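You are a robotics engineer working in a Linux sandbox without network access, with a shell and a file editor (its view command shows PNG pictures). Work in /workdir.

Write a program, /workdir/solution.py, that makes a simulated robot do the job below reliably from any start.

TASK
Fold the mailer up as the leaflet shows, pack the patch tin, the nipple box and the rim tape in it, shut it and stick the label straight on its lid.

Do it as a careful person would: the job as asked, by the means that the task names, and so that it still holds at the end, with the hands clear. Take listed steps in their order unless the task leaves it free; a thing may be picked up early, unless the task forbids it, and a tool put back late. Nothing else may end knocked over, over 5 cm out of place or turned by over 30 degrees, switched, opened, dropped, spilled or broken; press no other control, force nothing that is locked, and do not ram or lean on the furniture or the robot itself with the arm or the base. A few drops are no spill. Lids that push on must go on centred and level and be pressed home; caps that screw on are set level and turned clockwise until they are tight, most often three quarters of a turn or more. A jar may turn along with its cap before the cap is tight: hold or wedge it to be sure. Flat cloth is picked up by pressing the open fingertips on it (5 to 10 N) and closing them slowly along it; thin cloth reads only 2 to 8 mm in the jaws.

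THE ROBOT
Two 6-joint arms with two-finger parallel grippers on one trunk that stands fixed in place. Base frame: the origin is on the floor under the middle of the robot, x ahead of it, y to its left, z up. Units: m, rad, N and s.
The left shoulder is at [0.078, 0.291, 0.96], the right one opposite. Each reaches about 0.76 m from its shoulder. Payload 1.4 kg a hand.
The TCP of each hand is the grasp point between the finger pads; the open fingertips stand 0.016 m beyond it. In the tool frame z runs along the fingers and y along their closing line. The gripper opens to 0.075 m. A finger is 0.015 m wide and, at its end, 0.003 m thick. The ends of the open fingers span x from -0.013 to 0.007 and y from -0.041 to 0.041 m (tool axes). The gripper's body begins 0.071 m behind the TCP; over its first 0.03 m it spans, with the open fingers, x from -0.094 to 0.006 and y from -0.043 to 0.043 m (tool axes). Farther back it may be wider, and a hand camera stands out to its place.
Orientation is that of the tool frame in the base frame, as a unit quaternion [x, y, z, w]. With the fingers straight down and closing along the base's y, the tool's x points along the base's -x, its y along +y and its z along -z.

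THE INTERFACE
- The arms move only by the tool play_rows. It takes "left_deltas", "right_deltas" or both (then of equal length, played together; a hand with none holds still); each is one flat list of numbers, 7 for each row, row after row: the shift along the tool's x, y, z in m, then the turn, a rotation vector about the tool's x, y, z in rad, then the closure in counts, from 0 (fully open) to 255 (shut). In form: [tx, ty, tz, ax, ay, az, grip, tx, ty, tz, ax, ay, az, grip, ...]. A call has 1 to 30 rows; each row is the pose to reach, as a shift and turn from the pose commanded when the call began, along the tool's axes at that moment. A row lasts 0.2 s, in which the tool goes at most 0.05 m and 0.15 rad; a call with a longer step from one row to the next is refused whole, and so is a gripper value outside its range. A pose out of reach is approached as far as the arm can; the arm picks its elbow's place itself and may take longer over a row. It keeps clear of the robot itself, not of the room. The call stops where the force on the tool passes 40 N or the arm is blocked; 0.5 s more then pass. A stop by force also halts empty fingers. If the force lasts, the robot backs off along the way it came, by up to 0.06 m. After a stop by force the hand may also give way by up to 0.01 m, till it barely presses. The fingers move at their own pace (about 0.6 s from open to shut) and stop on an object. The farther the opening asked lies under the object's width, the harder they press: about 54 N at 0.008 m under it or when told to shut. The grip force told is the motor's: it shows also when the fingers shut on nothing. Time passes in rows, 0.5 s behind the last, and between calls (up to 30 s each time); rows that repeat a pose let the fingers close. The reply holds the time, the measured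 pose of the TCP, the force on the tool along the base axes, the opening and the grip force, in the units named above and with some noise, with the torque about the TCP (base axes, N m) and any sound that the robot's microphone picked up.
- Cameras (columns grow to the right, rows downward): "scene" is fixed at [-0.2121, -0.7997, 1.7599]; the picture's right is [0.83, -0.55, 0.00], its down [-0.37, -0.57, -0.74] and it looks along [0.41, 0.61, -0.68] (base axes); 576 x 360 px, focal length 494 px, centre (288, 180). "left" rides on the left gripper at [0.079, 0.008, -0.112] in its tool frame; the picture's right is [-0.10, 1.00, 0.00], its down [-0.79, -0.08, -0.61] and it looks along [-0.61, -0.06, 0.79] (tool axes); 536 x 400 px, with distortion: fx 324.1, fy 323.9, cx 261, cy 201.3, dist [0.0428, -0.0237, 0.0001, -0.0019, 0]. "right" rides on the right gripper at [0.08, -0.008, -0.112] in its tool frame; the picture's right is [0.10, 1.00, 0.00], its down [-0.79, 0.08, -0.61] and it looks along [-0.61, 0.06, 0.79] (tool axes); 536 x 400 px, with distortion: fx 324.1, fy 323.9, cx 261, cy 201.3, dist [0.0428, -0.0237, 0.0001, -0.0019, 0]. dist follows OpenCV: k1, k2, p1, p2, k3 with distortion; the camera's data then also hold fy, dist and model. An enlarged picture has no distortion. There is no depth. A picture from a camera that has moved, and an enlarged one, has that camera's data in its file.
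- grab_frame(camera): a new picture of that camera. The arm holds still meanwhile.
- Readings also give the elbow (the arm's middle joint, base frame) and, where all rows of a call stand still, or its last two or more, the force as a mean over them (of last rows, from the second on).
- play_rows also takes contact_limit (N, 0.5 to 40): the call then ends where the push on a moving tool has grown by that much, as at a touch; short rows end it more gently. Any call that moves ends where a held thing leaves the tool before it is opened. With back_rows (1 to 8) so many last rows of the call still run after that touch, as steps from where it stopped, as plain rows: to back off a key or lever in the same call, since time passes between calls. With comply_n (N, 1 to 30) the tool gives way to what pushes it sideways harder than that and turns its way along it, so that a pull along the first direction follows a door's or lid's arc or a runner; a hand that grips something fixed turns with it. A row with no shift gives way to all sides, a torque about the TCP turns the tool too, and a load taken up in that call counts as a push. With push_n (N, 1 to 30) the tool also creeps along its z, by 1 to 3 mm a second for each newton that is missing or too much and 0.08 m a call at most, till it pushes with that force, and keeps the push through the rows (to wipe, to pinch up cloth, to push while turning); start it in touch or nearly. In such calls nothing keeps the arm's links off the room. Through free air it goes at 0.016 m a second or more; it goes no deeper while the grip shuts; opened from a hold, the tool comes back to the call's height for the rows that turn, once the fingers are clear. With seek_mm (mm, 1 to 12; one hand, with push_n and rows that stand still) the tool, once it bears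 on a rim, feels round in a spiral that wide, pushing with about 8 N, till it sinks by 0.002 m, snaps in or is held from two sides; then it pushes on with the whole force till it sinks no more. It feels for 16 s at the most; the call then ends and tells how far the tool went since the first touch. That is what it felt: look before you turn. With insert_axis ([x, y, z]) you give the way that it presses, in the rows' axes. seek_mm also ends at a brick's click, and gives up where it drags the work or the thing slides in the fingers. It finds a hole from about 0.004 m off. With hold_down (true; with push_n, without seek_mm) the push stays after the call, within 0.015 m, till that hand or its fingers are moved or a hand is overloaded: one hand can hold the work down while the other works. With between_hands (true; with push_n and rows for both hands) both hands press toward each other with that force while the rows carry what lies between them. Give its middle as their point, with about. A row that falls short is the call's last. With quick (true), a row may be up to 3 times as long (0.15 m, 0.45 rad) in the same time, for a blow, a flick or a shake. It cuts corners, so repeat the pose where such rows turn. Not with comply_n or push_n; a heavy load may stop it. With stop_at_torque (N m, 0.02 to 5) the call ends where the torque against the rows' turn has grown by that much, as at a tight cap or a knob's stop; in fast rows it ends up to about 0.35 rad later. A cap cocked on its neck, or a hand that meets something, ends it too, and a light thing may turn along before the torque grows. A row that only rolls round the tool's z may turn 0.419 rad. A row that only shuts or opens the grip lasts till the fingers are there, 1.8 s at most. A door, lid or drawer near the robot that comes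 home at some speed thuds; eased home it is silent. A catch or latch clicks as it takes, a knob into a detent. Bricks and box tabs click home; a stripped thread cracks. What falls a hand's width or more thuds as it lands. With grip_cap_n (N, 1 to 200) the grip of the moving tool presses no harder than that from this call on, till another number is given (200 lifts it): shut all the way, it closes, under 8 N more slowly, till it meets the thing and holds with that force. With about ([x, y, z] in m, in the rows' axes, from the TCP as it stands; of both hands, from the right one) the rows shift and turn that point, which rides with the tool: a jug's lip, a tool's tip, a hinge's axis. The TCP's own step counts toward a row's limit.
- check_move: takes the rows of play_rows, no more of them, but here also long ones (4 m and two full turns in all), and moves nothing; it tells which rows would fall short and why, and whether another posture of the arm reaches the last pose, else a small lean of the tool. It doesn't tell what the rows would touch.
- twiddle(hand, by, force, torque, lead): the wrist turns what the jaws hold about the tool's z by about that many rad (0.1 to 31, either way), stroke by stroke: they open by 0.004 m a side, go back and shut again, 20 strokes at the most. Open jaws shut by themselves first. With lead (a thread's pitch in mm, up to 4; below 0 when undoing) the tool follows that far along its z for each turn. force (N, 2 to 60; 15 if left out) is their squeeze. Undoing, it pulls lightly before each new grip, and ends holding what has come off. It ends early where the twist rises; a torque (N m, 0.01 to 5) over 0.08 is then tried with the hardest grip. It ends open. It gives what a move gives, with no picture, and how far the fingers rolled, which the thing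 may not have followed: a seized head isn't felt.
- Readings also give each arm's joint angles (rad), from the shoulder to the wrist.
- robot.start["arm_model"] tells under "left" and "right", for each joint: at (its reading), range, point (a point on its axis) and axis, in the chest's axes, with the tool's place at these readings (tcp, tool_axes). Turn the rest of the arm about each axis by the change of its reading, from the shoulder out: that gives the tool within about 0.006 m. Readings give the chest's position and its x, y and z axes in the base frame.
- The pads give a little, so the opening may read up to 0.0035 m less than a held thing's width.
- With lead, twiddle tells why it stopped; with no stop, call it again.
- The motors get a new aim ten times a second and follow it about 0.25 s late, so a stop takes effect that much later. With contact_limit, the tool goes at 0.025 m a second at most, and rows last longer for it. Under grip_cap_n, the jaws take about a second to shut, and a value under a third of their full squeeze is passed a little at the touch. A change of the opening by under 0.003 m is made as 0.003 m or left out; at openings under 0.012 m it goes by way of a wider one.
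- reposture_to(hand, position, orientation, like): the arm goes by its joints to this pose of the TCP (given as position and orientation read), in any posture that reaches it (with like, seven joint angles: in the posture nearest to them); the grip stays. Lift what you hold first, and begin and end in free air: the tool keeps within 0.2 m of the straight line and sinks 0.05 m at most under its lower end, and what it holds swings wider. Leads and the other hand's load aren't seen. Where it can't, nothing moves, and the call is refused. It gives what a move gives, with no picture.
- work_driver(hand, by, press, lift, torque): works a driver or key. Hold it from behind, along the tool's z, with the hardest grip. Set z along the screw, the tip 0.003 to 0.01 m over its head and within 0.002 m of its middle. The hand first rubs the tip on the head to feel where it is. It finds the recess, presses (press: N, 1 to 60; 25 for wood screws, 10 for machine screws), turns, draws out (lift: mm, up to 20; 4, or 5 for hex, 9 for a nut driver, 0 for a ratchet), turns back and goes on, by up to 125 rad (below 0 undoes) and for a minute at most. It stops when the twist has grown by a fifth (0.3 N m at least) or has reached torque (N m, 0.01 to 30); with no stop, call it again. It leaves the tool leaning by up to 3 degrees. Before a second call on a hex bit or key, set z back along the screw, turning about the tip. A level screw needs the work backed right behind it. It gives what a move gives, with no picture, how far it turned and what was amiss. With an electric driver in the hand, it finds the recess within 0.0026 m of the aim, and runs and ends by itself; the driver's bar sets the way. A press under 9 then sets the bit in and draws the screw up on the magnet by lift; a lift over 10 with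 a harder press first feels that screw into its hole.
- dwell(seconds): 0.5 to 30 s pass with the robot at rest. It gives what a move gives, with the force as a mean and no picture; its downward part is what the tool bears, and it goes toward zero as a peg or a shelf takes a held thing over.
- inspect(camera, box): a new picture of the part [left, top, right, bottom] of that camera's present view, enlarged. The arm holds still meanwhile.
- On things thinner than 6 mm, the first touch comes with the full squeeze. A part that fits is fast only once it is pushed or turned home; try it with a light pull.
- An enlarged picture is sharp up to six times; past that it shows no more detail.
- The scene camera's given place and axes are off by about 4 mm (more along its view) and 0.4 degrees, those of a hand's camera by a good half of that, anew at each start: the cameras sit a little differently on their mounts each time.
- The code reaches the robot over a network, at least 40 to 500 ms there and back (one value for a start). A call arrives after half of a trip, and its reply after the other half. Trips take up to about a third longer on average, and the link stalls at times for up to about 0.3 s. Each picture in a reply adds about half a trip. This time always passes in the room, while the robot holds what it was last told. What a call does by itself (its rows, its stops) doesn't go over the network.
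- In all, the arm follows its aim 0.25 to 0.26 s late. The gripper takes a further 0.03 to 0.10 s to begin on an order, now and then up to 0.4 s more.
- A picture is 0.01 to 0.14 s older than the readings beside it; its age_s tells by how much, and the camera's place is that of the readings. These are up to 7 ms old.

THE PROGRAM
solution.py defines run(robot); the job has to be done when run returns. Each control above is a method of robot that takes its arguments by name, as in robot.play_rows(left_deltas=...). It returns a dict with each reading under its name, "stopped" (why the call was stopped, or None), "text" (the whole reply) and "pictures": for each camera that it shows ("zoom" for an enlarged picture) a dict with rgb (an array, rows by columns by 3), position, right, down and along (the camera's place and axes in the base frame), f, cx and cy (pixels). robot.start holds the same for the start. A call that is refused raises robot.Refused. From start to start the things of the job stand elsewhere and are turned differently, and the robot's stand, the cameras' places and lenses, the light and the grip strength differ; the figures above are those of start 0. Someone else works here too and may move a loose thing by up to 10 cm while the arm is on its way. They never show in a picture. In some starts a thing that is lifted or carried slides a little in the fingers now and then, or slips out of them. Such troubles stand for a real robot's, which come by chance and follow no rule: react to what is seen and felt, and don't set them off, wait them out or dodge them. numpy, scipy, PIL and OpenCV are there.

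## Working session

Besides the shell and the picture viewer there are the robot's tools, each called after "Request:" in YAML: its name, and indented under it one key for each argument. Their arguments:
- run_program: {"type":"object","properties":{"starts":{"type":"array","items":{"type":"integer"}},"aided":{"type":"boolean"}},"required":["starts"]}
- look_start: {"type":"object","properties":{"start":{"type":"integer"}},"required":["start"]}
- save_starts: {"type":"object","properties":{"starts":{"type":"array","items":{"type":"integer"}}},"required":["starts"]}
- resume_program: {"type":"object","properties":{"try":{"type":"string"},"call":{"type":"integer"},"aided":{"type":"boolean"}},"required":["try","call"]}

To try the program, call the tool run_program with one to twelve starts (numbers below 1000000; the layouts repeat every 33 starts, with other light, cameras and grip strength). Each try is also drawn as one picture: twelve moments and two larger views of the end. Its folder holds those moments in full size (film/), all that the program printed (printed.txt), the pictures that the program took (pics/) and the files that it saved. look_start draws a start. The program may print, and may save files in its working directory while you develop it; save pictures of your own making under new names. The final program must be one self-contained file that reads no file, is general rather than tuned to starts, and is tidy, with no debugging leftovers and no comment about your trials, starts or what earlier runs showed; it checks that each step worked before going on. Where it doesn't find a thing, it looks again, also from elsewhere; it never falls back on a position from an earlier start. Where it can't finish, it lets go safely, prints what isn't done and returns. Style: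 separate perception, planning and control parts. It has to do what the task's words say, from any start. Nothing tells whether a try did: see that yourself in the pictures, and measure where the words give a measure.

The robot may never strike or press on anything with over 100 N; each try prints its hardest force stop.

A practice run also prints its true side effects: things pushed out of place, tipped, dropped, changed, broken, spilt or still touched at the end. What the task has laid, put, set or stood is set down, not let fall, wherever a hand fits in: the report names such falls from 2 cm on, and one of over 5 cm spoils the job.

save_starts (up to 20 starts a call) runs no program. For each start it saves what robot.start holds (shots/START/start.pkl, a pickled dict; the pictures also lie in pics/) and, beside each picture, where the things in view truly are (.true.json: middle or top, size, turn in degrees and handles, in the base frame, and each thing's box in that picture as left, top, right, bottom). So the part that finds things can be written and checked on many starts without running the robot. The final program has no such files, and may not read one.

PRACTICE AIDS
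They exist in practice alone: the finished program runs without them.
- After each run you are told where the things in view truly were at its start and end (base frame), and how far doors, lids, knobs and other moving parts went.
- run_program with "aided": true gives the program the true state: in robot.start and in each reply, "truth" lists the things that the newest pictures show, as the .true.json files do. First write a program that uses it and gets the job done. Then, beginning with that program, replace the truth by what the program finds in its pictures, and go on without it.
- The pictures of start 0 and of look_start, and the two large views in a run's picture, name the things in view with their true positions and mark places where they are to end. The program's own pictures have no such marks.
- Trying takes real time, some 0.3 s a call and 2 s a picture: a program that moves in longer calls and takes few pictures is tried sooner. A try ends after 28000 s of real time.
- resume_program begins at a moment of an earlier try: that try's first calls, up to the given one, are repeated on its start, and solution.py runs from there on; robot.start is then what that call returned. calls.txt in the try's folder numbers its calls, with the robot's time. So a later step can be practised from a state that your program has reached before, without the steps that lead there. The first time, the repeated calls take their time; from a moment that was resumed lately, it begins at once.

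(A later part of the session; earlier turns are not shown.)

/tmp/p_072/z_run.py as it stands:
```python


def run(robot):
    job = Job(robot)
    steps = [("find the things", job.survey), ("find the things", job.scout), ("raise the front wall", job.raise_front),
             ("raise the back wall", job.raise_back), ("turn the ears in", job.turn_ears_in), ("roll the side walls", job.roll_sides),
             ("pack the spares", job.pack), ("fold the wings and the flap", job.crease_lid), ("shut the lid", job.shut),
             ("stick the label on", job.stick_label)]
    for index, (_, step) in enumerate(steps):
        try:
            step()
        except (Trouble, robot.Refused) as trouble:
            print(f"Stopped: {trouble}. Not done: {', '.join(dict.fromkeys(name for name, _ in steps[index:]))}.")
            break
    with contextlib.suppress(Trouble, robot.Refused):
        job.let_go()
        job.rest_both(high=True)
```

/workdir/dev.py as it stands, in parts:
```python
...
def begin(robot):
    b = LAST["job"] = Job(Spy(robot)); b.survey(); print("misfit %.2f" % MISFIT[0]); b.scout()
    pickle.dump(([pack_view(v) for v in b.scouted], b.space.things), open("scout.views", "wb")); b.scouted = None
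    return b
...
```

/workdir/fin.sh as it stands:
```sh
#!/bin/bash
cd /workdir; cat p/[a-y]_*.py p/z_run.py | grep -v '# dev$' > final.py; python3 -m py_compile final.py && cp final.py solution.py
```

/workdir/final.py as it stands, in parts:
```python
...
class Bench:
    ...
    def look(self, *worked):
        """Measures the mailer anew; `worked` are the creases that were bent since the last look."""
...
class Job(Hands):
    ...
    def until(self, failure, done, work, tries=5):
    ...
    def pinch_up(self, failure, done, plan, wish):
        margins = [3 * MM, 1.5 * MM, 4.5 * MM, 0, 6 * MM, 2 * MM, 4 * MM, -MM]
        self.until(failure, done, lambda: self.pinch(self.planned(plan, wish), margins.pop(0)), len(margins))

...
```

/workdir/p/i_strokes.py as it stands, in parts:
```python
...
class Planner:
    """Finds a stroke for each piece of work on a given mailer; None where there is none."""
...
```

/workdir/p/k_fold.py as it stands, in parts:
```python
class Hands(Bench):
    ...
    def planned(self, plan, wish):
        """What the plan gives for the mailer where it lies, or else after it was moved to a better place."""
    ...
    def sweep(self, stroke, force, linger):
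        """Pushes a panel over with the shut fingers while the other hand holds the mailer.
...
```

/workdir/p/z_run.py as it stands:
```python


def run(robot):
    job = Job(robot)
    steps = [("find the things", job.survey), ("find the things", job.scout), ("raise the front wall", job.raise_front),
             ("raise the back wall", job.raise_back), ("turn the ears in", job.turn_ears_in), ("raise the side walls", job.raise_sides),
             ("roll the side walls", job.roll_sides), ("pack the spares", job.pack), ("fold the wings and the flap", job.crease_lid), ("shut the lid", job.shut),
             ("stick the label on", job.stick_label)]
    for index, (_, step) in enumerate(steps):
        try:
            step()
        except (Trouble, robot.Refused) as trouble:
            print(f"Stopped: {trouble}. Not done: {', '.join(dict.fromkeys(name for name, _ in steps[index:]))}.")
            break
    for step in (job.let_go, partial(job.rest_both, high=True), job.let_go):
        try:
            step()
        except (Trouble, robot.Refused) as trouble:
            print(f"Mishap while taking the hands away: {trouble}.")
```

View /workdir/v/a.png

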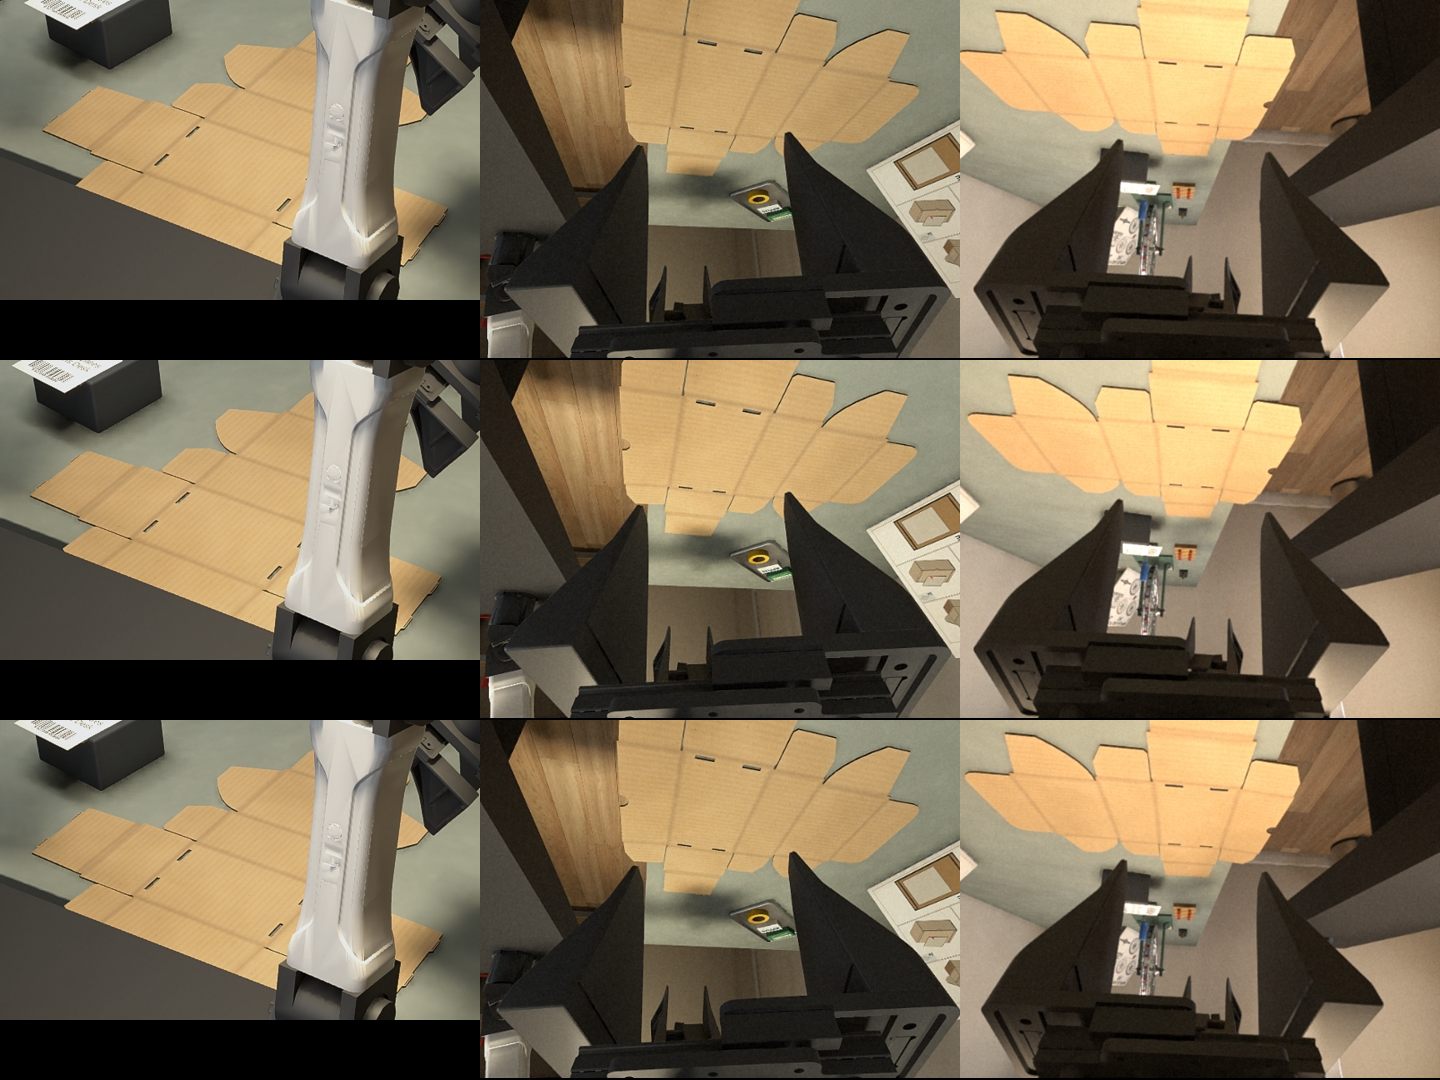

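```bash
cd /workdir && cat b.sh; cat x/f1.py; cat dev.py; cat t_t.py; cat t_u.py
```

```text
#!/bin/bash
cd /workdir; cat p/[a-y]_*.py dev.py "$@" > solution.py; python3 -m py_compile solution.py

@guarded
def run(robot):
    b = begin(robot); b.look(); steps(b)

import pickle, time
def wrap(degrees, period=360): return (degrees + period / 2) % period - period / 2
np.set_printoptions(precision=1, suppress=True, linewidth=200)
exec(open('/workdir/truth.py').read())
class Spy:
    def __init__(self, robot):
        self._r = robot; self.start = robot.start; self.Refused = robot.Refused; self.n = 0; self.truth = {}; self.last = []; self.t = 0
        self._note(robot.start)
    def _note(self, r):
        if r.get("pictures") and r.get("truth") is not None:
            self.last = r["truth"]
            for t in self.last: self.truth[t["name"]] = t
        self.t = r.get("time", self.t)
        for t in r.get("truth") or []:
            if t["name"] == "mailer" and not r.get("pictures"):
                with open("trace.txt", "a") as f: builtins.print(self.n, t["centre"], t["yaw"], t["tilt"], " ".join(f"{tag(crease_of(x['name']))}={x['now']:.0f}" for x in r["truth"] if "now" in x and x["name"].startswith("mailer") and abs(x["now"]) > 2), file=f)
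    def __getattr__(self, name):
        def call(**kw):
            r = getattr(self._r, name)(**kw); self.n += 1; self._note(r)
            if r.get("stopped") and name != "check_move": print(f"  [{self.n}] stopped:", r["stopped"])
            if name in ("play_rows", "reposture_to", "dwell"):
                for l in r["text"].split("\n"):
                    if not l.startswith(("left_", "right_", "time:", "chest ", "left joints allow", "right joints allow", "stopped", "stops so far")): print(f"  [{self.n}] TEXT", l[:300])
            return r
        return call
def freeze(o, seen=None):
    seen = {} if seen is None else seen
    if id(o) in seen: return ("@", id(o))
    if isinstance(o, Spy) or type(o).__name__ == "Dummy": return ("robot",)
    if type(o).__name__ in globals() and hasattr(o, "__dict__") and not isinstance(o, type):
        seen[id(o)] = o
        return ("obj", id(o), type(o).__name__, freeze(o.__dict__, seen))
    if isinstance(o, dict): return ("dict", [(freeze(k, seen), freeze(v, seen)) for k, v in o.items()])
    if isinstance(o, (list, tuple)): return (type(o).__name__, [freeze(v, seen) for v in o])
    return ("val", o)
def thaw(f, robot, seen=None):
    seen = {} if seen is None else seen
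    k = f[0]
    if k == "@": return seen[f[1]]
    if k == "robot": return robot
    if k == "val": return f[1]
    if k == "obj":
        cls = globals()["Job" if f[2] in ("Bench",) and "Job" in globals() else f[2]]
        o = seen[f[1]] = cls.__new__(cls); o.__dict__.update(thaw(f[3], robot, seen)); return o
    if k == "dict": return {thaw(a, robot, seen): thaw(b, robot, seen) for a, b in f[1]}
    return (list if k == "list" else tuple)(thaw(v, robot, seen) for v in f[1])
def save(b, name, quiet=False):
    wide = b.eyes.wide; b.eyes.wide = View.__new__(View); b.eyes.wide.__dict__.update({k: v for k, v in wide.__dict__.items() if k in ("T", "f", "centre", "dist", "size")})
    pickle.dump((b.rig.robot.n, freeze(b)), open(name + ".pkl", "wb")); b.eyes.wide = wide
    if not quiet: print("SAVED", name, "after call", b.rig.robot.n, "t=%.0f" % b.rig.robot.t)
def restore(robot, path):
    n, f = pickle.load(open(path if path[0] == "/" else "/workdir/runs/" + path, "rb")); robot.n = n
    return thaw(f, robot)
NSHOT = [0]
def shot(b, label, at=None, w=0.2, arm=None):
    """Picture for me; returns the true mailer."""
    NSHOT[0] += 1
    at = place(b.mailer.T, np.array([0, 0, 0.04]) if at is None else np.array(at) * MM)
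    v = b.eyes.hand(arm) if arm else b.eyes.scene(at[None], w * 0.62)
    cv2.imwrite(f"s{NSHOT[0]:02d}_{label}.png", v.rgb[:, :, ::-1])
    t = true_mailer(b.rig.robot.last, b.mailer)
    listed = {crease_of(x["name"]) for x in b.rig.robot.last if "now" in x}
    print(f"  [{b.rig.robot.n}] {label}: true", " ".join(f"{tag(c)}={t[c]:.0f}" for c in CREASES if c in listed and abs(t[c]) > 2), show(t, 999))
    return t
def state(b, arm, label="", point=TIP):
    Mi = inv(b.mailer.T); tip = lambda T: place(Mi @ T, point) * 1e3
    print(f"  [{b.rig.robot.n}] {label} {arm.side[0]} tip", tip(arm.at), "aim-at", tip(arm.aim) - tip(arm.at), "F", Mi[:3, :3] @ arm.force, "w %.1f sq %.0f" % (arm.width * 1e3, arm.squeeze))
def pack_view(v):
    d = dict(v.__dict__); d.pop("tan"); d.pop("warmth"); d["rgb"] = cv2.imencode(".png", v.rgb)[1]; d["hidden"] = cv2.imencode(".png", v.hidden)[1]; return d
def unpack_view(d):
    v = View.__new__(View); v.__dict__.update(d); v.rgb = cv2.imdecode(d["rgb"], 1); v.hidden = cv2.imdecode(d["hidden"], 0)
    red, _, blue = cv2.split(cv2.GaussianBlur(v.rgb.astype(np.float32), (0, 0), 0.7)); v.tan, v.warmth = red - blue, (red - blue) / (red + 10); return v
MISFIT = [0]; AID = False; VERBOSE = False; SHOTS = True
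def keepview(v, label):
    NSHOT[0] += 1; cv2.imwrite(f"s{NSHOT[0]:02d}_{label}.png", v.rgb[:, :, ::-1]); pickle.dump(pack_view(v), open(f"s{NSHOT[0]:02d}_{label}.view", "wb"))
def lshot(b, label, P, arm=None, w=0.09):
    NSHOT[0] += 1
    v = b.eyes.hand(arm) if arm else b.eyes.scene(P[None], w)
    cv2.imwrite(f"s{NSHOT[0]:02d}_{label}.png", v.rgb[:, :, ::-1])
    t = [t for t in b.rig.robot.last if t["name"] == "label"]
    if t and not arm:
        t = t[0]; Mi = inv(b.mailer.T)
        print("  ", label, "true label", place(Mi, t["centre"]) * 1e3, "yaw %.1f" % wrap(t["yaw"] - heading(b.mailer.T)), t["tilt"], t["foot_top_z"])
def _wrap(cls, name, after=None, before=None):
    f = getattr(cls, name)
    def g(self, *a, **k):
        if before: before(self, *a, **k)
        r = f(self, *a, **k)
        if after: after(self, r, *a, **k)
        return r
    setattr(cls, name, g)
LAST = {}
def _tracked(b, r): LAST["track"], LAST["guess"] = r, b.mailer
def _before_look(b, *w): b.rig.robot.truth = {}
def _looked(b, r, *worked):
    spy, guess, track = b.rig.robot, LAST["guess"], LAST["track"]; NSHOT[0] += 1
    cv2.imwrite(f"s{NSHOT[0]:02d}_look.png", track.views[0].rgb[:, :, ::-1])
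    true = {crease_of(x["name"]): x["now"] for x in spy.truth.values() if "now" in x and x["name"].startswith("mailer")}
    pickle.dump(([pack_view(v) for v in track.views], guess.__dict__, b.mailer.__dict__, true, worked), open(f"s{NSHOT[0]:02d}_look.look", "wb"))
    wrong = {c: v for c, v in true.items() if abs(v - b.mailer[c]) > 6 and c not in b.firm}
    print(f"[{spy.n}] t={spy.t:.0f} s{NSHOT[0]}:", show(b.mailer.bent(dict.fromkeys(b.firm, 0)), 3), "%.2f" % track.share(PANELS), "WRONG " + " ".join(f"{tag(c)}={v:.0f}" for c, v in wrong.items()) if wrong else "")
    if AID: b.mailer = b.mailer.bent({c: v for c, v in true.items() if c not in b.firm})
    if SHOTS: save(b, "s%02d" % NSHOT[0], True)
def _waited(rig, r, seconds):
    b = LAST.get("job")
    if b and seconds >= 2 and SHOTS: shot(b, "wait")
_wrap(Bench, "track", _tracked); _wrap(Bench, "look", _looked, _before_look); _wrap(Rig, "wait", _waited)
for _n in ("shove", "pinch", "sweep", "lead", "roll", "crimp", "tuck", "transfer", "peel", "tap"):
    _wrap(Hands, _n, None, lambda b, s, *a, _n=_n, **k: tell(_n, s))
def begin(robot):
    b = LAST["job"] = Job(Spy(robot)); b.survey(); print("misfit %.2f" % MISFIT[0]); b.scout()
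    pickle.dump(([pack_view(v) for v in b.scouted], b.space.things), open("scout.views", "wb")); b.scouted = None
    return b
def auto(robot, *paths):
    def off(p):
        b = restore(Spy(robot), p + ".pkl")
        return sum(norm(arm.linkage.forward(arm.q)[0][:3, 3] - robot.start[arm.side + "_position"]) for arm in b.rig.arms)
    path = min(paths, key=off); print("from", path, "%.4f" % off(path))
    b = LAST["job"] = restore(Spy(robot), path + ".pkl"); b.planner = Planner(b.space, b.rig.arms); NSHOT[0] = 0
    return b
def layout(n):
    import json
    out = {}
    for c in ("scene", "left", "right"):
        d = json.load(open(f"/workdir/shots/{n % 33}/pics/000_{c}.true.json"))
        for t in (d if isinstance(d, list) else d["things"]): out[t["name"]] = t
    return list(out.values())
def keep(b, name):
    b.eyes.scene(b.mailer.points()); save(b, name)
def desc(s): return '%s %s %s room %.0f' % (s.arm.side, tag(s.panel), [round(v, 3) if abs(v) < 1 else round(v) for v in s.x.tolist()], s.room * 1e3)
def tell(what, s): print(what, desc(s), "| " + desc(s.hold) if s.hold else "", show(s.shapes[-1], 999) if gap(s.shapes[0].T, s.shapes[-1].T)[0] > 0.005 else "")
import builtins, traceback
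def print(*a, **k):
    with open("log.txt", "a") as f: builtins.print(*a, **k, file=f)
def guarded(f):
    def run(robot):
        t0 = time.time()
        try: f(robot)
        except Exception as e: print(traceback.format_exc()[-900:]); builtins.print("FAILED", repr(e))
        builtins.print("real %.0f s, cpu %.0f s" % (time.time() - t0, time.process_time()))
    return run

def items(b):
    for n in ("rim tape", "nipple box", "patch tin"):
        t = b.rig.robot.truth.get(n)
        if t: print("   ", n, place(inv(b.mailer.T), t["centre"]) * 1e3, "yaw %.0f" % wrap(t["yaw"] - heading(b.mailer.T), 180), "tilt", t["tilt"])
def steps(b, first=None):
    names = ["raise_front", "raise_back", "turn_ears_in", "raise_sides", "roll_sides", "pack", "crease_lid", "shut", "stick_label"]
    for name in names[names.index(first or names[0]):]:
        print("==", name); getattr(b, name)(); builtins.print(name, end=" ")
    b.rest_both(); print("== DONE"); builtins.print("DONE")
BOX = {"front": 89, "back": 90, **{(k, s): v for s in SIDES for k, v in (("front ear", 90), ("back ear", 90), ("outer", 90), ("top", 80), ("inner", 100))}}
def _took(rig, r, reply):
    b = LAST.get("job")
    if b and b.mailer and (("short by" in reply["text"]) or (reply.get("stopped") and "passed its limit" in reply["stopped"])):
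        for arm in rig.arms: state(b, arm, "STOP")
        shot(b, "STOP", w=0.4)
_wrap(Rig, "take", _took)
def rep(b, stroke, l):
    if b.rig.robot.last:
        side = stroke.panel[1]; b.eyes.scene(place(b.mailer.T, vec(0, 0, 0.04))[None], 0.12); t = true_mailer(b.rig.robot.last, b.mailer)
        l = "%-8s o %.1f t %.1f b %.1f" % (l, t["outer", side], t["top", side], t["top", side] + t["inner", side])
    state(b, stroke.arm, l)
exec(open('/workdir/t_look.py').read())
views,guess,res,(true,worked)=load_look(sys.argv[1])
print('guess',show(guess)); print('res',show(res)); print({tag(k):round(v) for k,v in true.items() if abs(v)>2}, worked)
tm=res.bent(true)
sheet([[draw(v,res) for v in views],[draw(v,tm) for v in views]])
tr=Track(guess,views,{})
print('first',show(tr.fit.mailer), tr.worth(tr.fit))
n=worked[0]
for a in range(-24,130,8):
    m=tr.fit.mailer.bent({n:a}); print(a,[round(Edges(m,v,v.T@twist(e)).score(v,0.003),1) for v,e in zip(views,tr.fit.cameras)], [int((Edges(m,v,v.T@twist(e)).panel==list(PANELS).index(n)).sum()) for v,e in zip(views,tr.fit.cameras)])
exec(open('/workdir/t_look.py').read())
import multiprocessing as mp, os
cv2.setNumThreads(1)
if len(sys.argv)>2: exec(open(sys.argv[2]).read())
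def firm_of(p):
    n,f=pickle.load(open(p.replace('_look.look','.pkl'),'rb'))
    return thaw([v for k,v in f[3][1] if k==('val','firm')][0],None)
def one(p):
    views,guess,res,(true,worked)=load_look(p); firm=firm_of(p)
    m=Track(guess,views,firm).shape(worked)
    return p,{c:(res[c],m[c],v) for c,v in true.items() if c not in firm}
def hard(p):
    vs,g,t,true,worked=pickle.load(open(p,'rb'))
    return any(abs(t['angles'][c]-v)>12 and kind(c) not in('top',) and not (v<-10 and g['angles'][c]>-5 and 'front' not in worked) for c,v in true.items() if kind(c)!='inner' or v<80)
ps=sorted(glob.glob('runs/09[567]_start*/*.look'))
ps=[p for i,p in enumerate(ps) if i%int(sys.argv[1])==0 or hard(p)]
t0=time.time()
with mp.Pool(2) as pool: out=pool.map(one,ps,4)
print(len(ps),'looks',time.time()-t0)
E=np.array([x for _,d in out for x in d.values()])
for i in (0,1): e=np.abs(E[:,i]-E[:,2]); print(['old','new'][i],'>6:',(e>6).sum(),'>12:',(e>12).sum(),'>40:',(e>40).sum(),'mean',e.mean())
for p,d in out:
    s=[f'{tag(c)} {a:.0f}>{b:.0f}/{v:.0f}' for c,(a,b,v) in d.items() if abs(a-b)>9]
    if s: print(p[5:-10],*s,sep='  ')
```

```bash
cd /workdir && sed -n '1,/^class Track/p' p/f_see.py
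```

```text
# ---------------------------------------------------------------- perception: pictures and the mailer's edges

class View:
    """A picture and its camera."""

    def __init__(self, picture):
        self.rgb = np.asarray(picture["rgb"])
        u, _, vt = np.linalg.svd(np.stack([picture["right"], picture["down"], picture["along"]], 1))
        self.T = pose(picture["position"], u @ vt)
        self.f = np.array([picture["f"], picture.get("fy", picture["f"])])
        self.centre = np.array([picture["cx"], picture["cy"]]) - 0.5
        self.dist = np.array(picture.get("dist", np.zeros(5)), float)
        self.size = np.array(self.rgb.shape[1::-1])
        red, _, blue = cv2.split(cv2.GaussianBlur(self.rgb.astype(np.float32), (0, 0), 0.7))
        self.tan, self.warmth = red - blue, (red - blue) / (red + 10)
        self.hidden = np.zeros(self.rgb.shape[:2], np.uint8)
        self.doubt = np.r_[[0.001] * 3, [0.003] * 3]

    def project(self, P, T=None):
        T = self.T if T is None else T
        Q = (P - T[:3, 3]) @ T[:3, :3]
        x, y = np.moveaxis(Q[..., :2] / np.maximum(Q[..., 2:], 1e-3), -1, 0)
        k1, k2, p1, p2, k3 = self.dist
        r2 = np.minimum(x * x + y * y, 1.6)
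        grow = 1 + r2 * (k1 + r2 * (k2 + r2 * k3))
        return vec(x * grow + 2 * p1 * x * y + p2 * (r2 + 2 * x * x), y * grow + p1 * (r2 + 2 * y * y) + 2 * p2 * x * y) * self.f + self.centre

    def rays(self, pixels):
        K = np.array([[self.f[0], 0, self.centre[0]], [0, self.f[1], self.centre[1]], [0, 0, 1]])
        flat = cv2.undistortPoints(np.reshape(pixels, (-1, 1, 2)).astype(float), K, self.dist)[:, 0]
        return (vec(*flat.T, 1) @ self.T[:3, :3].T).reshape(np.shape(pixels)[:-1] + (3,))

    def cover(self, parts, spare):
        """A mask of where these convex things show."""
        mask = np.zeros_like(self.hidden)
        for part in parts:
            depth = (part - self.T[:3, 3]) @ self.T[:3, 2]
            if (depth > 0.02).sum() > 2:
                hull = cv2.convexHull(np.clip(self.project(part[depth > 0.02]), -4000, 4000).astype(np.int32))
                cv2.fillConvexPoly(mask, hull, 1)
                cv2.polylines(mask, [hull], True, 1, int(np.clip(2 * spare * self.f[0] / depth.max(), 1, 60)))
        return mask

    def hide(self, parts, spare=0.004):
        """Marks where convex things stand in the way."""
        self.hidden |= self.cover(parts, spare)

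    def shows(self, pixels):
        return ((pixels > 2) & (pixels < self.size - 3)).all(-1) & (sample(self.hidden, pixels, cv2.INTER_NEAREST) == 0)


def sample(image, pixels, how=cv2.INTER_LINEAR):
    count = int(np.prod(pixels.shape[:-1]))
    rows = np.zeros((count // 1024 + 1, 1024, 2), np.float32)
    rows.reshape(-1, 2)[:count] = np.clip(pixels.reshape(-1, 2), -1e4, 1e4)
    values = cv2.remap(image, rows, None, how, borderMode=cv2.BORDER_REPLICATE)
    return values.reshape((-1,) + image.shape[2:])[:count].reshape(pixels.shape[:-1] + image.shape[2:])


def trace_rims():
    """Samples of all panels' rims: panel, point and outward way in its frame, and the crease there (-1: a cut)."""
    names, rims = list(PANELS), []
    for name, panel in PANELS.items():
        points, ways = rim_points(panel.shape, 0.005)
        outward = ways[:, ::-1] * [1, -1]
        if name == "base":
            for flip in grid(SIDES, SIDES).T:
                slot = rim_points(SLOT * flip, 0.005)
                points, outward = np.vstack([points, slot[0]]), np.vstack([outward, slot[1][:, ::-1] * [1, -1] * flip.prod()])
        points, outward, crease = panel.lift(points), panel.lift(outward), np.full(len(points), -1)
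        for other, neighbour in PANELS.items():
            if other == panel.parent or neighbour.parent == name:
                beyond = apply(inv(neighbour.flat) @ panel.flat, points + 0.5 * MM * outward)[:, [0, 2]]
                crease[inside(neighbour.shape, beyond)] = CREASES.index(name if other == panel.parent else other)
        rims.append((np.full(len(points), names.index(name)), points, outward, crease))
    return [np.concatenate(column) for column in zip(*rims)]


def lineage(name):
    return [name] + lineage(PANELS[name].parent) if name != "base" else []


RIM_PANEL, RIM_POINT, RIM_OUTWARD, RIM_CREASE = trace_rims()
TURNS_WITH = np.array([[crease in lineage(name) for crease in CREASES] for name in PANELS])


class Edges:
    """The mailer's edges as a camera at T should see them."""

    def __init__(self, mailer, view, T, panels=None):
        frames = np.array(list(mailer.frames().values()))
        eye = place(inv(frames), T[:3, 3])
        folded = np.r_[[abs(mailer[name]) > 25 for name in CREASES], True]
        keep = folded[RIM_CREASE]
        if panels is not None:
            keep &= np.isin(RIM_PANEL, panels)
        index = np.flatnonzero(keep)
        panel = RIM_PANEL[index]
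        local = RIM_POINT[index] + EY * np.sign(eye[panel, 1:2]) * CARD / 2
        P, outward = place(frames[panel], local), place(frames[panel], local + MM * RIM_OUTWARD[index])
        along = place(frames[panel], local + MM * np.cross(EY, RIM_OUTWARD[index]))
        pixels = view.project(P, T)
        way = unit(view.project(along, T) - pixels)
        normal = way[:, ::-1] * [1, -1]
        spread = dot(normal, view.project(outward, T) - pixels)
        scale = view.f[0] * MM / norm(P - T[:3, 3])
        seen = view.shows(pixels) & ((P - T[:3, 3]) @ T[:3, 2] > 0.03) & (np.abs(spread) > 0.06 * scale)
        for i, other in enumerate(PANELS.values()):
            rel = apply(inv(frames[i]), outward)
            ray = unit(eye[i] - rel)
            for face in SIDES:
                reach = (face * CARD / 2 - rel[:, 1]) / np.where(np.abs(ray[:, 1]) < 1e-6, 1e-6, ray[:, 1])
                test = np.flatnonzero(seen & (panel != i) & (reach > 0.3 * MM) & (reach < norm(eye[i] - rel)))
                seen[test] = ~inside(other.shape, (rel + reach[:, None] * ray)[test][:, [0, 2]])
        self.frames, self.panel, self.cut = frames, panel[seen], RIM_CREASE[index][seen] < 0
        self.P, self.pixels, self.normal, self.scale = P[seen], pixels[seen], (normal * np.sign(spread)[:, None])[seen], scale[seen]

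    def strengths(self, view, offsets):
        """How much the picture looks like the card's end at these pixel offsets across each edge."""
        def across(image, step):
            return sample(image, self.pixels[:, None] + (offsets + step)[..., None] * self.normal[:, None])

        within, beyond = across(view.tan, -1), across(view.tan, 1)
        drop = (within - beyond) / (np.maximum(np.maximum(within, beyond), 0) + 25)
        shaded = np.clip((across(view.warmth, -1.5) / across(view.warmth, 1.5).clip(0.05) - 0.65) / 0.25, 0.3, 1)
        strength = np.maximum(drop, -drop * np.where(self.cut[:, None], shaded, 0.8)) * np.clip((within - 8) / 12, 0, 1)
        return strength * view.shows(self.pixels[:, None] + offsets[..., None] * self.normal[:, None])

    def match(self, view, reach):
        """The likeliest true place of each edge within reach (px), and a weight for it."""
        offsets = np.linspace(-1, 1, 2 * int(np.clip(2 * reach.max(initial=1), 6, 40)) + 1) * (reach[:, None] + 1)
        strength = self.strengths(view, offsets)
        best = np.clip(np.argmax(strength * np.exp(-0.4 * (offsets / reach[:, None]) ** 2), 1), 1, offsets.shape[1] - 2)
        row = np.arange(len(best))
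        a, b, c = (strength[row, best + k] for k in (-1, 0, 1))
        fine = np.clip(0.5 * (a - c) / (a - 2 * b + c - 1e-6), -1, 1) * (offsets[:, 1] - offsets[:, 0])
        return offsets[row, best] + fine, np.clip((b - 0.05) / 0.15, 0, 1) * np.where(self.cut, 1, 0.3)

    def score(self, view, slack):
        """How well the picture bears these edges out; each that is missing counts against them, and those that coincide count once."""
        offsets = np.linspace(-1, 1, 7) * np.maximum(1, slack / MM * self.scale)[:, None]
        strength = self.strengths(view, offsets) * (1 - 0.3 * np.linspace(-1, 1, 7) ** 2)
        crowd = (1 - cdist(self.pixels, self.pixels) / (4 * self.scale[:, None])).clip(0).sum(1)
        return float(((np.minimum(strength.max(1, initial=0), 0.3) - 0.08) * np.where(self.cut, 1, 0.5) / crowd).sum())


def moved(mailer, x):
    """The mailer shifted by x[:2], turned by x[2] and folded further by the rest (all angles in rad)."""
    T = shift(*x[:2]) @ mailer.T @ turn(EZ, np.degrees(x[2]))
    return Mailer(T, {name: mailer[name] + np.degrees(change) for name, change in zip(CREASES, x[3:])})


class Fit:
    """Fits the mailer's pose and angles, and small errors of the cameras, to the edges in the views."""

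    def __init__(self, guess, views, doubt, reaches=(6, 4, 3, 2, 1.5, 1.2, 1.2), cameras=None):
        count = 3 + len(CREASES)
        prior = 1 / np.concatenate([doubt] + [view.doubt for view in views]) ** 2
        x = np.zeros(len(prior))
        if cameras is not None:
            x[count:] = cameras
        for reach in reaches:
            mailer = moved(guess, x[:count])
            J, miss, weight, soft, panel = (np.concatenate(part) for part in zip(*[
                self.rows(mailer, view, x, count + 6 * i, reach) for i, view in enumerate(views)]))
            step = np.zeros(len(x))
            for _ in range(3):
                trust = weight / (1 + ((miss - J @ step) / soft) ** 2) ** 2
                self.information = (J.T * trust) @ J
                step = np.linalg.solve(self.information + np.diag(prior), J.T @ (trust * miss) - prior * x)
            x += step
        self.mailer, self.cameras = moved(guess, x[:count]), x[count:].reshape(-1, 6)
        self.doubt = np.sqrt(np.diag(np.linalg.inv(self.information + np.diag(prior))))[:count]
        good = (weight > 0) & (np.abs(miss - J @ step) < 1.5 * soft)
        self.expected, self.found = (np.bincount(panel[which], minlength=len(PANELS)) for which in (slice(None), good))

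    @staticmethod
    def rows(mailer, view, x, column, reach):
        T = view.T @ twist(x[column:column + 6])
        edges = Edges(mailer, view, T)
        P = edges.P
        miss, weight = edges.match(view, np.maximum(reach * edges.scale, 1.5))
        pull = np.stack([dot(view.project(P + 1e-5 * way, T) - edges.pixels, edges.normal) for way in np.eye(3)], 1) / 1e-5
        J = np.zeros((len(P), len(x)))
        J[:, :2], J[:, 2] = pull[:, :2], np.cross(P - mailer.T[:3, 3], pull)[:, 2]
        levers = np.cross(edges.frames[1:, :3, 2], P[:, None] - edges.frames[1:, :3, 3])
        J[:, 3:3 + len(CREASES)] = dot(levers, pull[:, None]) * TURNS_WITH[edges.panel]
        J[:, column:column + 6] = -np.c_[pull @ T[:3, :3], np.cross(P - T[:3, 3], pull) @ T[:3, :3]]
        noise = np.hypot(0.5, 0.6 * edges.scale)
        return J, miss, weight / noise ** 2, np.maximum(0.6, 0.55 * reach * edges.scale), edges.panel


def doubts(shift_by=1e-6, turn_by=1e-4, fold_by=1e-4, folds=None):
    """Standard doubt of the mailer's place (m), heading and angles (degrees), in the order that Fit takes."""
    return np.r_[shift_by, shift_by, np.radians([turn_by] + [(folds or {}).get(name, fold_by) for name in CREASES])]


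def likeliest_place(guess, views, span, swing):
    """The mailer at the place within this span (m) and swing (degrees) where blurred views bear its edges out best."""
    steps = np.arange(-span, span + 0.001, 0.008)
    x, y, angle = grid(steps, steps, np.arange(-swing, swing + 1, 3.0))
    places, total = shift(x, y) @ guess.T @ turn(EZ, angle), 0
    for view in views:
        edges = Edges(guess, view, view.T)
        some = np.flatnonzero(edges.cut)[::4]
        if len(some):
            soft = cv2.GaussianBlur(view.tan, (0, 0), 3 * np.median(edges.scale))
            pixels, step = view.project(apply(places @ inv(guess.T), edges.P[some])), 4 * (edges.normal * edges.scale[:, None])[some]
            within, beyond = sample(soft, pixels - step), sample(soft, pixels + step)
            total = total + (np.clip((within - beyond) / (np.maximum(within, beyond).clip(0) + 25), 0, 0.3) * view.shows(pixels)).sum(1)
    return guess.bent({}, places[np.argmax(total)])


class Track:
```

```bash
cd /workdir && cat > x/g1.py <<'EOF'

@guarded
def run(robot):
    b = begin(robot); b.look()
    wish = 0.38, 0.02
    b.pinch_up("x", lambda: b.mailer["front"] > 13, Planner.front_start, wish)
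    b.until("the front wall does not stay up", lambda: b.mailer["front"] > 76, lambda: b.sweep(b.planned(Planner.front_sweep, wish), 5, 25), 3)
EOF
./b.sh x/g1.py; cat t_look.py; sed -n '/^class Slide/,/def back_raise/p' p/i_strokes.py
```

```text
exec(open('/workdir/off.py').read())
def load_look(p):
    vs,g,t,*seen=pickle.load(open(p,'rb')); return [unpack_view(v) for v in vs],Mailer(g['T'],g['angles']),Mailer(t['T'],t['angles']),seen
def sheet(rows,path='v/a.png',w=520):
    h=int(w*0.72); cv2.imwrite(path,np.vstack([np.hstack([cv2.resize(im,(w,h),interpolation=cv2.INTER_AREA) for im in r]) for r in rows]))
class Slide:
    """Plans how the mailer slides over the table between the things. A place is (x, y, heading)."""

    def __init__(self, mailer, space):
        self.things, self.tray = cKDTree(space.fixed()), space.tray
        self.shape = thinned(mailer.bent({}, np.eye(4)).points(), 0.02)
        self.start, self.height = np.r_[mailer.T[:2, 3], heading(mailer.T)], mailer.T[2, 3]
        self.nearest = space.front + (0.045 if mailer["front"] > 60 else 0.06)

    def poses(self, places):
        return shift(places[..., 0], places[..., 1], self.height) @ turn(EZ, places[..., 2])

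    def lack(self, places, points, wanted=0.02):
        """How much clearance points in the mailer's frame lack at each place."""
        return (wanted - self.things.query(apply(self.poses(places), points), distance_upper_bound=wanted)[0].min(-1, initial=1)).clip(0)

    def intrusion(self, places):
        """By how much the mailer would push the tray aside at each place."""
        low = apply(inv(self.tray) @ self.poses(places), self.shape[self.shape[:, 2] < 0.015])
        return (TRAY / 2 - np.abs(low[..., :2])).min(-1).max(-1).clip(0)

    def crowding(self, places, wanted=0.02):
        return self.lack(places, self.shape, wanted) + self.intrusion(places) / 2

    def places(self, wish, hands):
        """Free places that differ well, the nearest to the wish first; `hands` are the points that the hands pass at the wished one."""
        places = wish + grid(np.arange(-3, 8) * 0.015, np.arange(-10, 11) * 0.02, np.arange(-7, 8) * 4).T
        places, hands = places[places[:, 0] > self.nearest], apply(inv(self.poses(wish)), hands[hands[:, 2] < self.height + 0.13])
        cost = (((places - wish) / [0.02, 0.04, 8]) ** 2).sum(1) + (self.crowding(places) / 0.006) ** 4
        places, chosen = places[np.argsort(cost + (self.lack(places, hands) / 0.004) ** 2)], []
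        while len(places) and len(chosen) < 40:
            chosen.append(places[0])
            places = places[norm((places - places[0]) / [0.018, 0.035, 7]) > 1 + len(chosen) / 40]
        return chosen

    def way(self, goal, berth):
        """Poses from the start to the goal. The card trails the hand in turning, so it gives the things a berth."""
        vias = (self.start + goal) / 2 + grid(np.arange(-3, 4) * 0.02, np.arange(-4, 5) * 0.02, np.arange(-2, 3) * 12).T
        ways = np.concatenate([np.linspace(self.start, vias, 6, False, axis=1), np.linspace(vias, goal, 7, axis=1)], 1)
        length = norm(np.diff(ways, axis=1) * [1, 1, 0.004]).sum(1)
        return self.poses(ways[np.argmin(length + 40000 * (self.crowding(ways, berth) ** 3).mean(1) + 10 * (vias[:, 0] < self.nearest))])


def first(results):
    return next((result for result in results if result), None)


FLIP = (-1, 1)
BACK_EARS, FRONT_EARS = ([(name, -side) for side in SIDES] for name in ("back ear", "front ear"))


class Planner:
    """Finds a stroke for each piece of work on a given mailer; None where there is none."""

    def __init__(self, space, arms):
        self.space, self.arms, self.need = space, arms, 0.004

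    def own(self, name):
        """The arm on a side panel's side, or both for a panel in the middle."""
        return self.arms if isinstance(name, str) else [arm for arm in self.arms if arm.sign == -name[1]]

    def alone(self, makers, bounds, arms=None, other=None):
        found = [search(self.space, arm, make, bounds, other) for make in makers for arm in arms or self.arms]
        return max((stroke for stroke in found if stroke.room > self.need), key=lambda stroke: stroke.worth, default=None)

    def with_hold(self, makers, bounds, arms, pushes=False):
        """A stroke, and in its `hold` a press by the other hand that keeps the mailer in place meanwhile."""
        found = []
        for stroke in filter(None, (self.alone(makers, bounds, [arm]) for arm in arms)):
            tips = place(inv(stroke.shapes[0].T) @ stroke.poses, TIP)
            line = (tips[2], unit((tips[2] - tips[1]) * [1, 1, 0])) if pushes else None
            stroke.hold = self.alone([partial(holds, stroke.shapes[::3], line)], [(-0.19, 0.19), (-0.06, 0.12), (0, 180), (-45, 45), FLIP],
                                     [arm for arm in self.arms if arm is not stroke.arm], stroke.swept())
            found += [stroke] if stroke.hold else []
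        return max(found, key=lambda stroke: stroke.worth + stroke.hold.worth, default=None)

    def shove(self, mailer, way):
        return self.alone([partial(presses, [mailer.bent({}, T) for T in way])], [(-0.04, 0.04), (-0.015, 0.015), (0, 180), (-45, 45), FLIP])

    def pinch(self, mailer, name):
        half = 0.065 if name == "front" else 0.008 if kind(name) == "inner" else 0.012
        return first(self.alone([partial(pinches, mailer, name, lift)], [(-half, half), (-most, most), FLIP], self.own(name))
                     for most, lift in ((10, 55), (10, 45), (13, 45)))

    def front_sweep(self, mailer):
        return self.with_hold([partial(sweeps, course(mailer, {"front": 134}, {"front": 158}), "front", (0.06, 0.052, 0.054))],
                              [(-0.06, 0.06), (-25, 25), (-35, 0), (-180, 180), (0, 0), (-10, 25), (0, 0)], self.arms, True)

    def leads(self, mailer, name, ways):
        """Each way is an angle ahead and the changes there and back."""
        makers = []
        for ahead, there, back in ways:
            shapes = course(mailer.bent({name: mailer[name] + ahead}), *there)
            makers.append(partial(turnings, mailer, name, ahead, shapes, course(shapes[-1], *back)))
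        return self.alone(makers, [(0, 1), (-100, 100), FLIP], self.own(name))

    def carry(self, mailer, way, angle=90):
        """Slides the mailer along by its front wall, which it holds at this angle."""
        shapes = [mailer.bent({"front": angle}, T) for T in way]
        return self.alone([partial(turnings, mailer, "front", 0, shapes, shapes[-1:])], [(0, 1), (-45, 45), FLIP])

    def square_front(self, mailer):
        return self.carry(mailer, [mailer.T], 92 if mailer["front"] < 91 else 89)

    def back_lift(self, mailer, ear):
        """Leads the back wall up by its ear."""
        return first(self.leads(mailer, ear, [(20, [{"back": top, ear: last}], [{"back": 0.5 * top - 3}]) for last in (35, 55)])
                     for top in (100, 90, 80, 70) if 0.5 * top > mailer["back"] + 7)

    def back_fold(self, mailer, ear, tops=(148, 122, 108)):
        """Leads the back wall on, as far past upright as may be; its ear is bent straight so that it passes over the side panel."""
        def ways(top):
            there = [{"back": 95, ear: 5}, {"back": top, ear: 50 - 0.47 * top}]
            return [(ahead, there, [{"back": sprung(top) - 3, ear: 0}]) for ahead in (-min(20, mailer[ear]), 0)]

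        return first(self.leads(mailer, ear, ways(top)) for top in tops if sprung(top) > mailer["back"] + 15)

    def back_raise(self, mailer, ear):
```

Request:
run_program:
  starts: [167]
  aided: true

```text
start 167: the program ran to its end; ended at 288 s after 147 calls; force stops 0; side effects: none; picture: runs/100_start167/film.png
truly, at the start (base frame, m): mailer middle [0.41, -0.025, 0.731], turned -89.0 degrees; patch tin middle [0.672, -0.395, 0.742], turned -129.0 degrees; mailer inside top [0.414, -0.025, 0.733], turned -89.0 degrees; nipple box middle [0.619, -0.347, 0.742], turned -138.0 degrees; rim tape middle [0.567, -0.293, 0.742], turned -133.0 degrees; label middle [0.496, 0.321, 0.805], turned -100.0 degrees; mailer left front ear middle [0.316, 0.084, 0.731], turned to 0.0 degrees (shut 90.0, open 0.0); mailer left outer wall middle [0.407, 0.1, 0.731], turned to -0.0 degrees (shut 90.0, open 0.0); mailer front wall middle [0.317, -0.027, 0.731], turned to -0.0 degrees (shut 90.0, open 0.0); mailer left wall top middle [0.406, 0.14, 0.731], turned to 0.0 degrees (shut 90.0, open 0.0); mailer left inner wall middle [0.406, 0.179, 0.731], turned to 0.0 degrees (shut 90.0, open 0.0); mailer left back ear middle [0.499, 0.087, 0.731], turned to 0.0 degrees (shut 90.0, open 0.0); mailer back wall middle [0.503, -0.023, 0.731], turned to -0.0 degrees (shut 90.0, open 0.0); mailer right front ear middle [0.321, -0.137, 0.731], turned to -0.0 degrees (shut 90.0, open 0.0); mailer right outer wall middle [0.413, -0.15, 0.731], turned to -0.0 degrees (shut 90.0, open 0.0); mailer left lid wing middle [0.592, 0.083, 0.731], turned to 0.0 degrees (shut 90.0, open 0.0)
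truly, at the end (base frame, m): mailer middle [0.451, 0.037, 0.732], turned -82.0 degrees; patch tin middle [0.672, -0.395, 0.742], turned -129.0 degrees; mailer inside top [0.454, 0.037, 0.733], turned -82.0 degrees; nipple box middle [0.619, -0.347, 0.742], turned -138.0 degrees; rim tape middle [0.567, -0.293, 0.742], turned -133.0 degrees; label middle [0.496, 0.321, 0.805], turned -100.0 degrees; mailer right inner wall middle [0.48, -0.165, 0.732], turned to 0.0 degrees (shut 90.0, open 0.0); mailer right front ear middle [0.399, -0.079, 0.767], turned to -30.7 degrees (shut 90.0, open 0.0); mailer right wall top middle [0.474, -0.126, 0.732], turned to -0.0 degrees (shut 90.0, open 0.0); mailer left front ear middle [0.368, 0.132, 0.767], turned to -30.7 degrees (shut 90.0, open 0.0); mailer right outer wall middle [0.469, -0.087, 0.732], turned to 0.0 degrees (shut 90.0, open 0.0); mailer left inner wall middle [0.421, 0.239, 0.732], turned to 0.0 degrees (shut 90.0, open 0.0); mailer left wall top middle [0.427, 0.2, 0.732], turned to 0.0 degrees (shut 90.0, open 0.0); mailer left outer wall middle [0.432, 0.16, 0.732], turned to 0.0 degrees (shut 90.0, open 0.0); label feeder middle [0.532, 0.315, 0.767], turned -100.0 degrees; mailer right back ear middle [0.557, -0.059, 0.732], turned to 0.0 degrees (shut 90.0, open 0.0)
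truly, parts that move: mailer left front ear turns from 90 (shut) to 0 (open) degrees: 0 at the start, -55.8 to 0.1 on the way, -30.7 at the end; mailer left outer wall turns from 90 (shut) to 0 (open) degrees: -0 at the start, -0 to 0.6 on the way, 0 at the end; mailer front wall turns from 90 (shut) to 0 (open) degrees: -0 at the start, -0 to 154.3 on the way, 92.3 at the end; mailer left wall top turns from 90 (shut) to 0 (open) degrees: 0 at the start, 0 to 0 on the way, 0 at the end; mailer left inner wall turns from 90 (shut) to 0 (open) degrees: 0 at the start, 0 to 0 on the way, 0 at the end; mailer left back ear turns from 90 (shut) to 0 (open) degrees: 0 at the start, 0 to 0.2 on the way, 0.2 at the end; mailer back wall turns from 90 (shut) to 0 (open) degrees: -0 at the start, -0 to 1.8 on the way, -0 at the end; mailer right front ear turns from 90 (shut) to 0 (open) degrees: -0 at the start, -55.8 to -0 on the way, -30.7 at the end
real 379 s, cpu 52 s
```

```bash
cd /workdir && ./fin.sh; cut -c1-220 runs/100_start167/log.txt; ls runs/100_start167; sed -n '/def back_raise/,/def ear_sweep/p' p/i_strokes.py; sed -n '/^def pinches/,/^def turnings/p' p/i_strokes.py
```

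```text
misfit 1.03
scout rim tape [(array([ 565.3, -292.3]), 0.56), (array([ 567.6, -294.1]), 1.74), (array([ 568.5, -295.4]), 1.75)]
scout nipple box [(array([ 618.2, -348.3]), 1.57), (array([ 620.3, -348.6]), 1.67)]
scout patch tin [(array([ 669.2, -392.4]), 0.67), (array([ 672.6, -396.9]), 1.61), (array([ 670. , -392.6]), 1.5), (array([ 674.5, -399.7]), 1.76)]
scout label [(array([499.5, 316.2]), 0.6), (array([503.1, 320.4]), 1.81), (array([502.6, 319.3]), 1.55)]
driver [520. 536. 730.] 2.0
[57] t=111 s1: at 411.8,-25.5,0.8  0.95 
shove left base [-0.0, 0.001, 45, -0.191, -0.508] room 39  at 380.0,60.0,0.0 
[71] t=140 s2: at 387.4,44.9,-2.4  0.89 
pinch left front [0.065, 10, -0.649] room 8  
  [80] pinched 3 l tip [-67.2 -98.   -2.1] aim-at [-14.8 -11.6  -8.3] F [-1.4 -3.  14.1] w 63.4 sq 11
  [83] wait: true front=47 at 383.6,46.3,-2.1 
[90] t=176 s4: at 386.9,45.1,-2.5 front=21 0.89 
sweep right front [0.044, 4, 0.0, 0.443, 0.0, -10, 0.0] room 14 | left base [-0.046, 0.12, 88, -9, 0.881] room 13 
  [98] TEXT right hand out of reach, approached as far as the arm can: row 19 (row 19: the arm would meet the other arm; short by 0.008 m and 0.017 rad)
  [98] STOP l tip [-48.2 116.5  -2.5] aim-at [-14.6 -11.7 -18.5] F [-2.3 -1.4 20.2] w 69.0 sq 0
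  [98] STOP r tip [-42.2 -75.2  58. ] aim-at [ -2.9 -64.3 -20. ] F [ 0.8 -6.2  5. ] w 0.0 sq 39
  [99] STOP: true front=78 at 384.0,46.1,-2.1 
Mishap: the right hand falls short.
[112] t=214 s6: at 452.9,35.4,8.0 front=36 0.91 
sweep right front [-0.05, -0.063, -35, 7, 0.0, 0.359, 0.0] room 27 | left base [0.012, 0.074, 77, -8, 0.485] room 17 
  [139] wait: true front=154 feR=-56 feL=-56 at 450.7,36.7,8.3 
[147] t=287 s8: at 453.2,35.5,8.1 front=94 feR=-4 feL=-32 0.91 WRONG feR=-31
calls.txt
film
film.png
log.txt
pics
printed.txt
s01.pkl
s01_look.look
s01_look.png
s02.pkl
s02_look.look
s02_look.png
s03_wait.png
s04.pkl
s04_look.look
s04_look.png
s05_STOP.png
s06.pkl
s06_look.look
s06_look.png
s07_wait.png
s08.pkl
s08_look.look
s08_look.png
scout.views
solution.py
trace.txt
    def back_raise(self, mailer, ear):
        return (mailer["back"] > 28 and self.back_fold(mailer, ear)) or self.back_lift(mailer, ear)

    def front_start(self, mailer):
        """The pinch of the front wall, if the sweep can follow it."""
        return self.front_sweep(mailer.bent({"front": 25})) and self.pinch(mailer, "front")

    def back_start(self, mailer):
        """The pinch of a back ear by which the back wall can then be raised and folded."""
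        return first(self.back_fold(mailer.bent({"back": 42, ear: 29}), ear, [148]) and self.back_lift(mailer.bent({ear: 21}), ear)
                     and self.pinch(mailer, ear) for ear in BACK_EARS)

    def ear_sweep(self, mailer, ear):
def pinches(mailer, name, lift, z, slant, flip):
    """One fingertip stands by the crease of a lying panel, the other at its free edge, and the hand rolls over the first."""
    length = free_edge(name) * cosd(mailer[name])
    span = min(OPEN, length + 3 * MM)
    level, C = 90 - np.degrees(CARD / span), mailer.crease(name)
    strokes = Strokes([name], np.abs(slant) * 0.0004 + np.abs(z) * 0.02 + (name == "front") * (np.abs(z) < 0.026))
    stations = [("in", 0.006, 0.02 + free_edge(name) * sind(mailer[name] + 12), 0)]
    stations += [("roll", 0, 0, roll) for roll in np.linspace(0, lift, 5)] + [("out", 0.006, 0.04, lift)]
    for stage, x, y, roll in stations:
        T = C @ prod(length - span + x, CARD / 2 + y, level + roll, span / 2, z, slant, flip)
        strokes.add(stage, T, span, mailer.bent({name: mailer[name] + roll}))
    return strokes


def turnings(mailer, name, ahead, there, back, along, slant, flip, depth=0.022):
```

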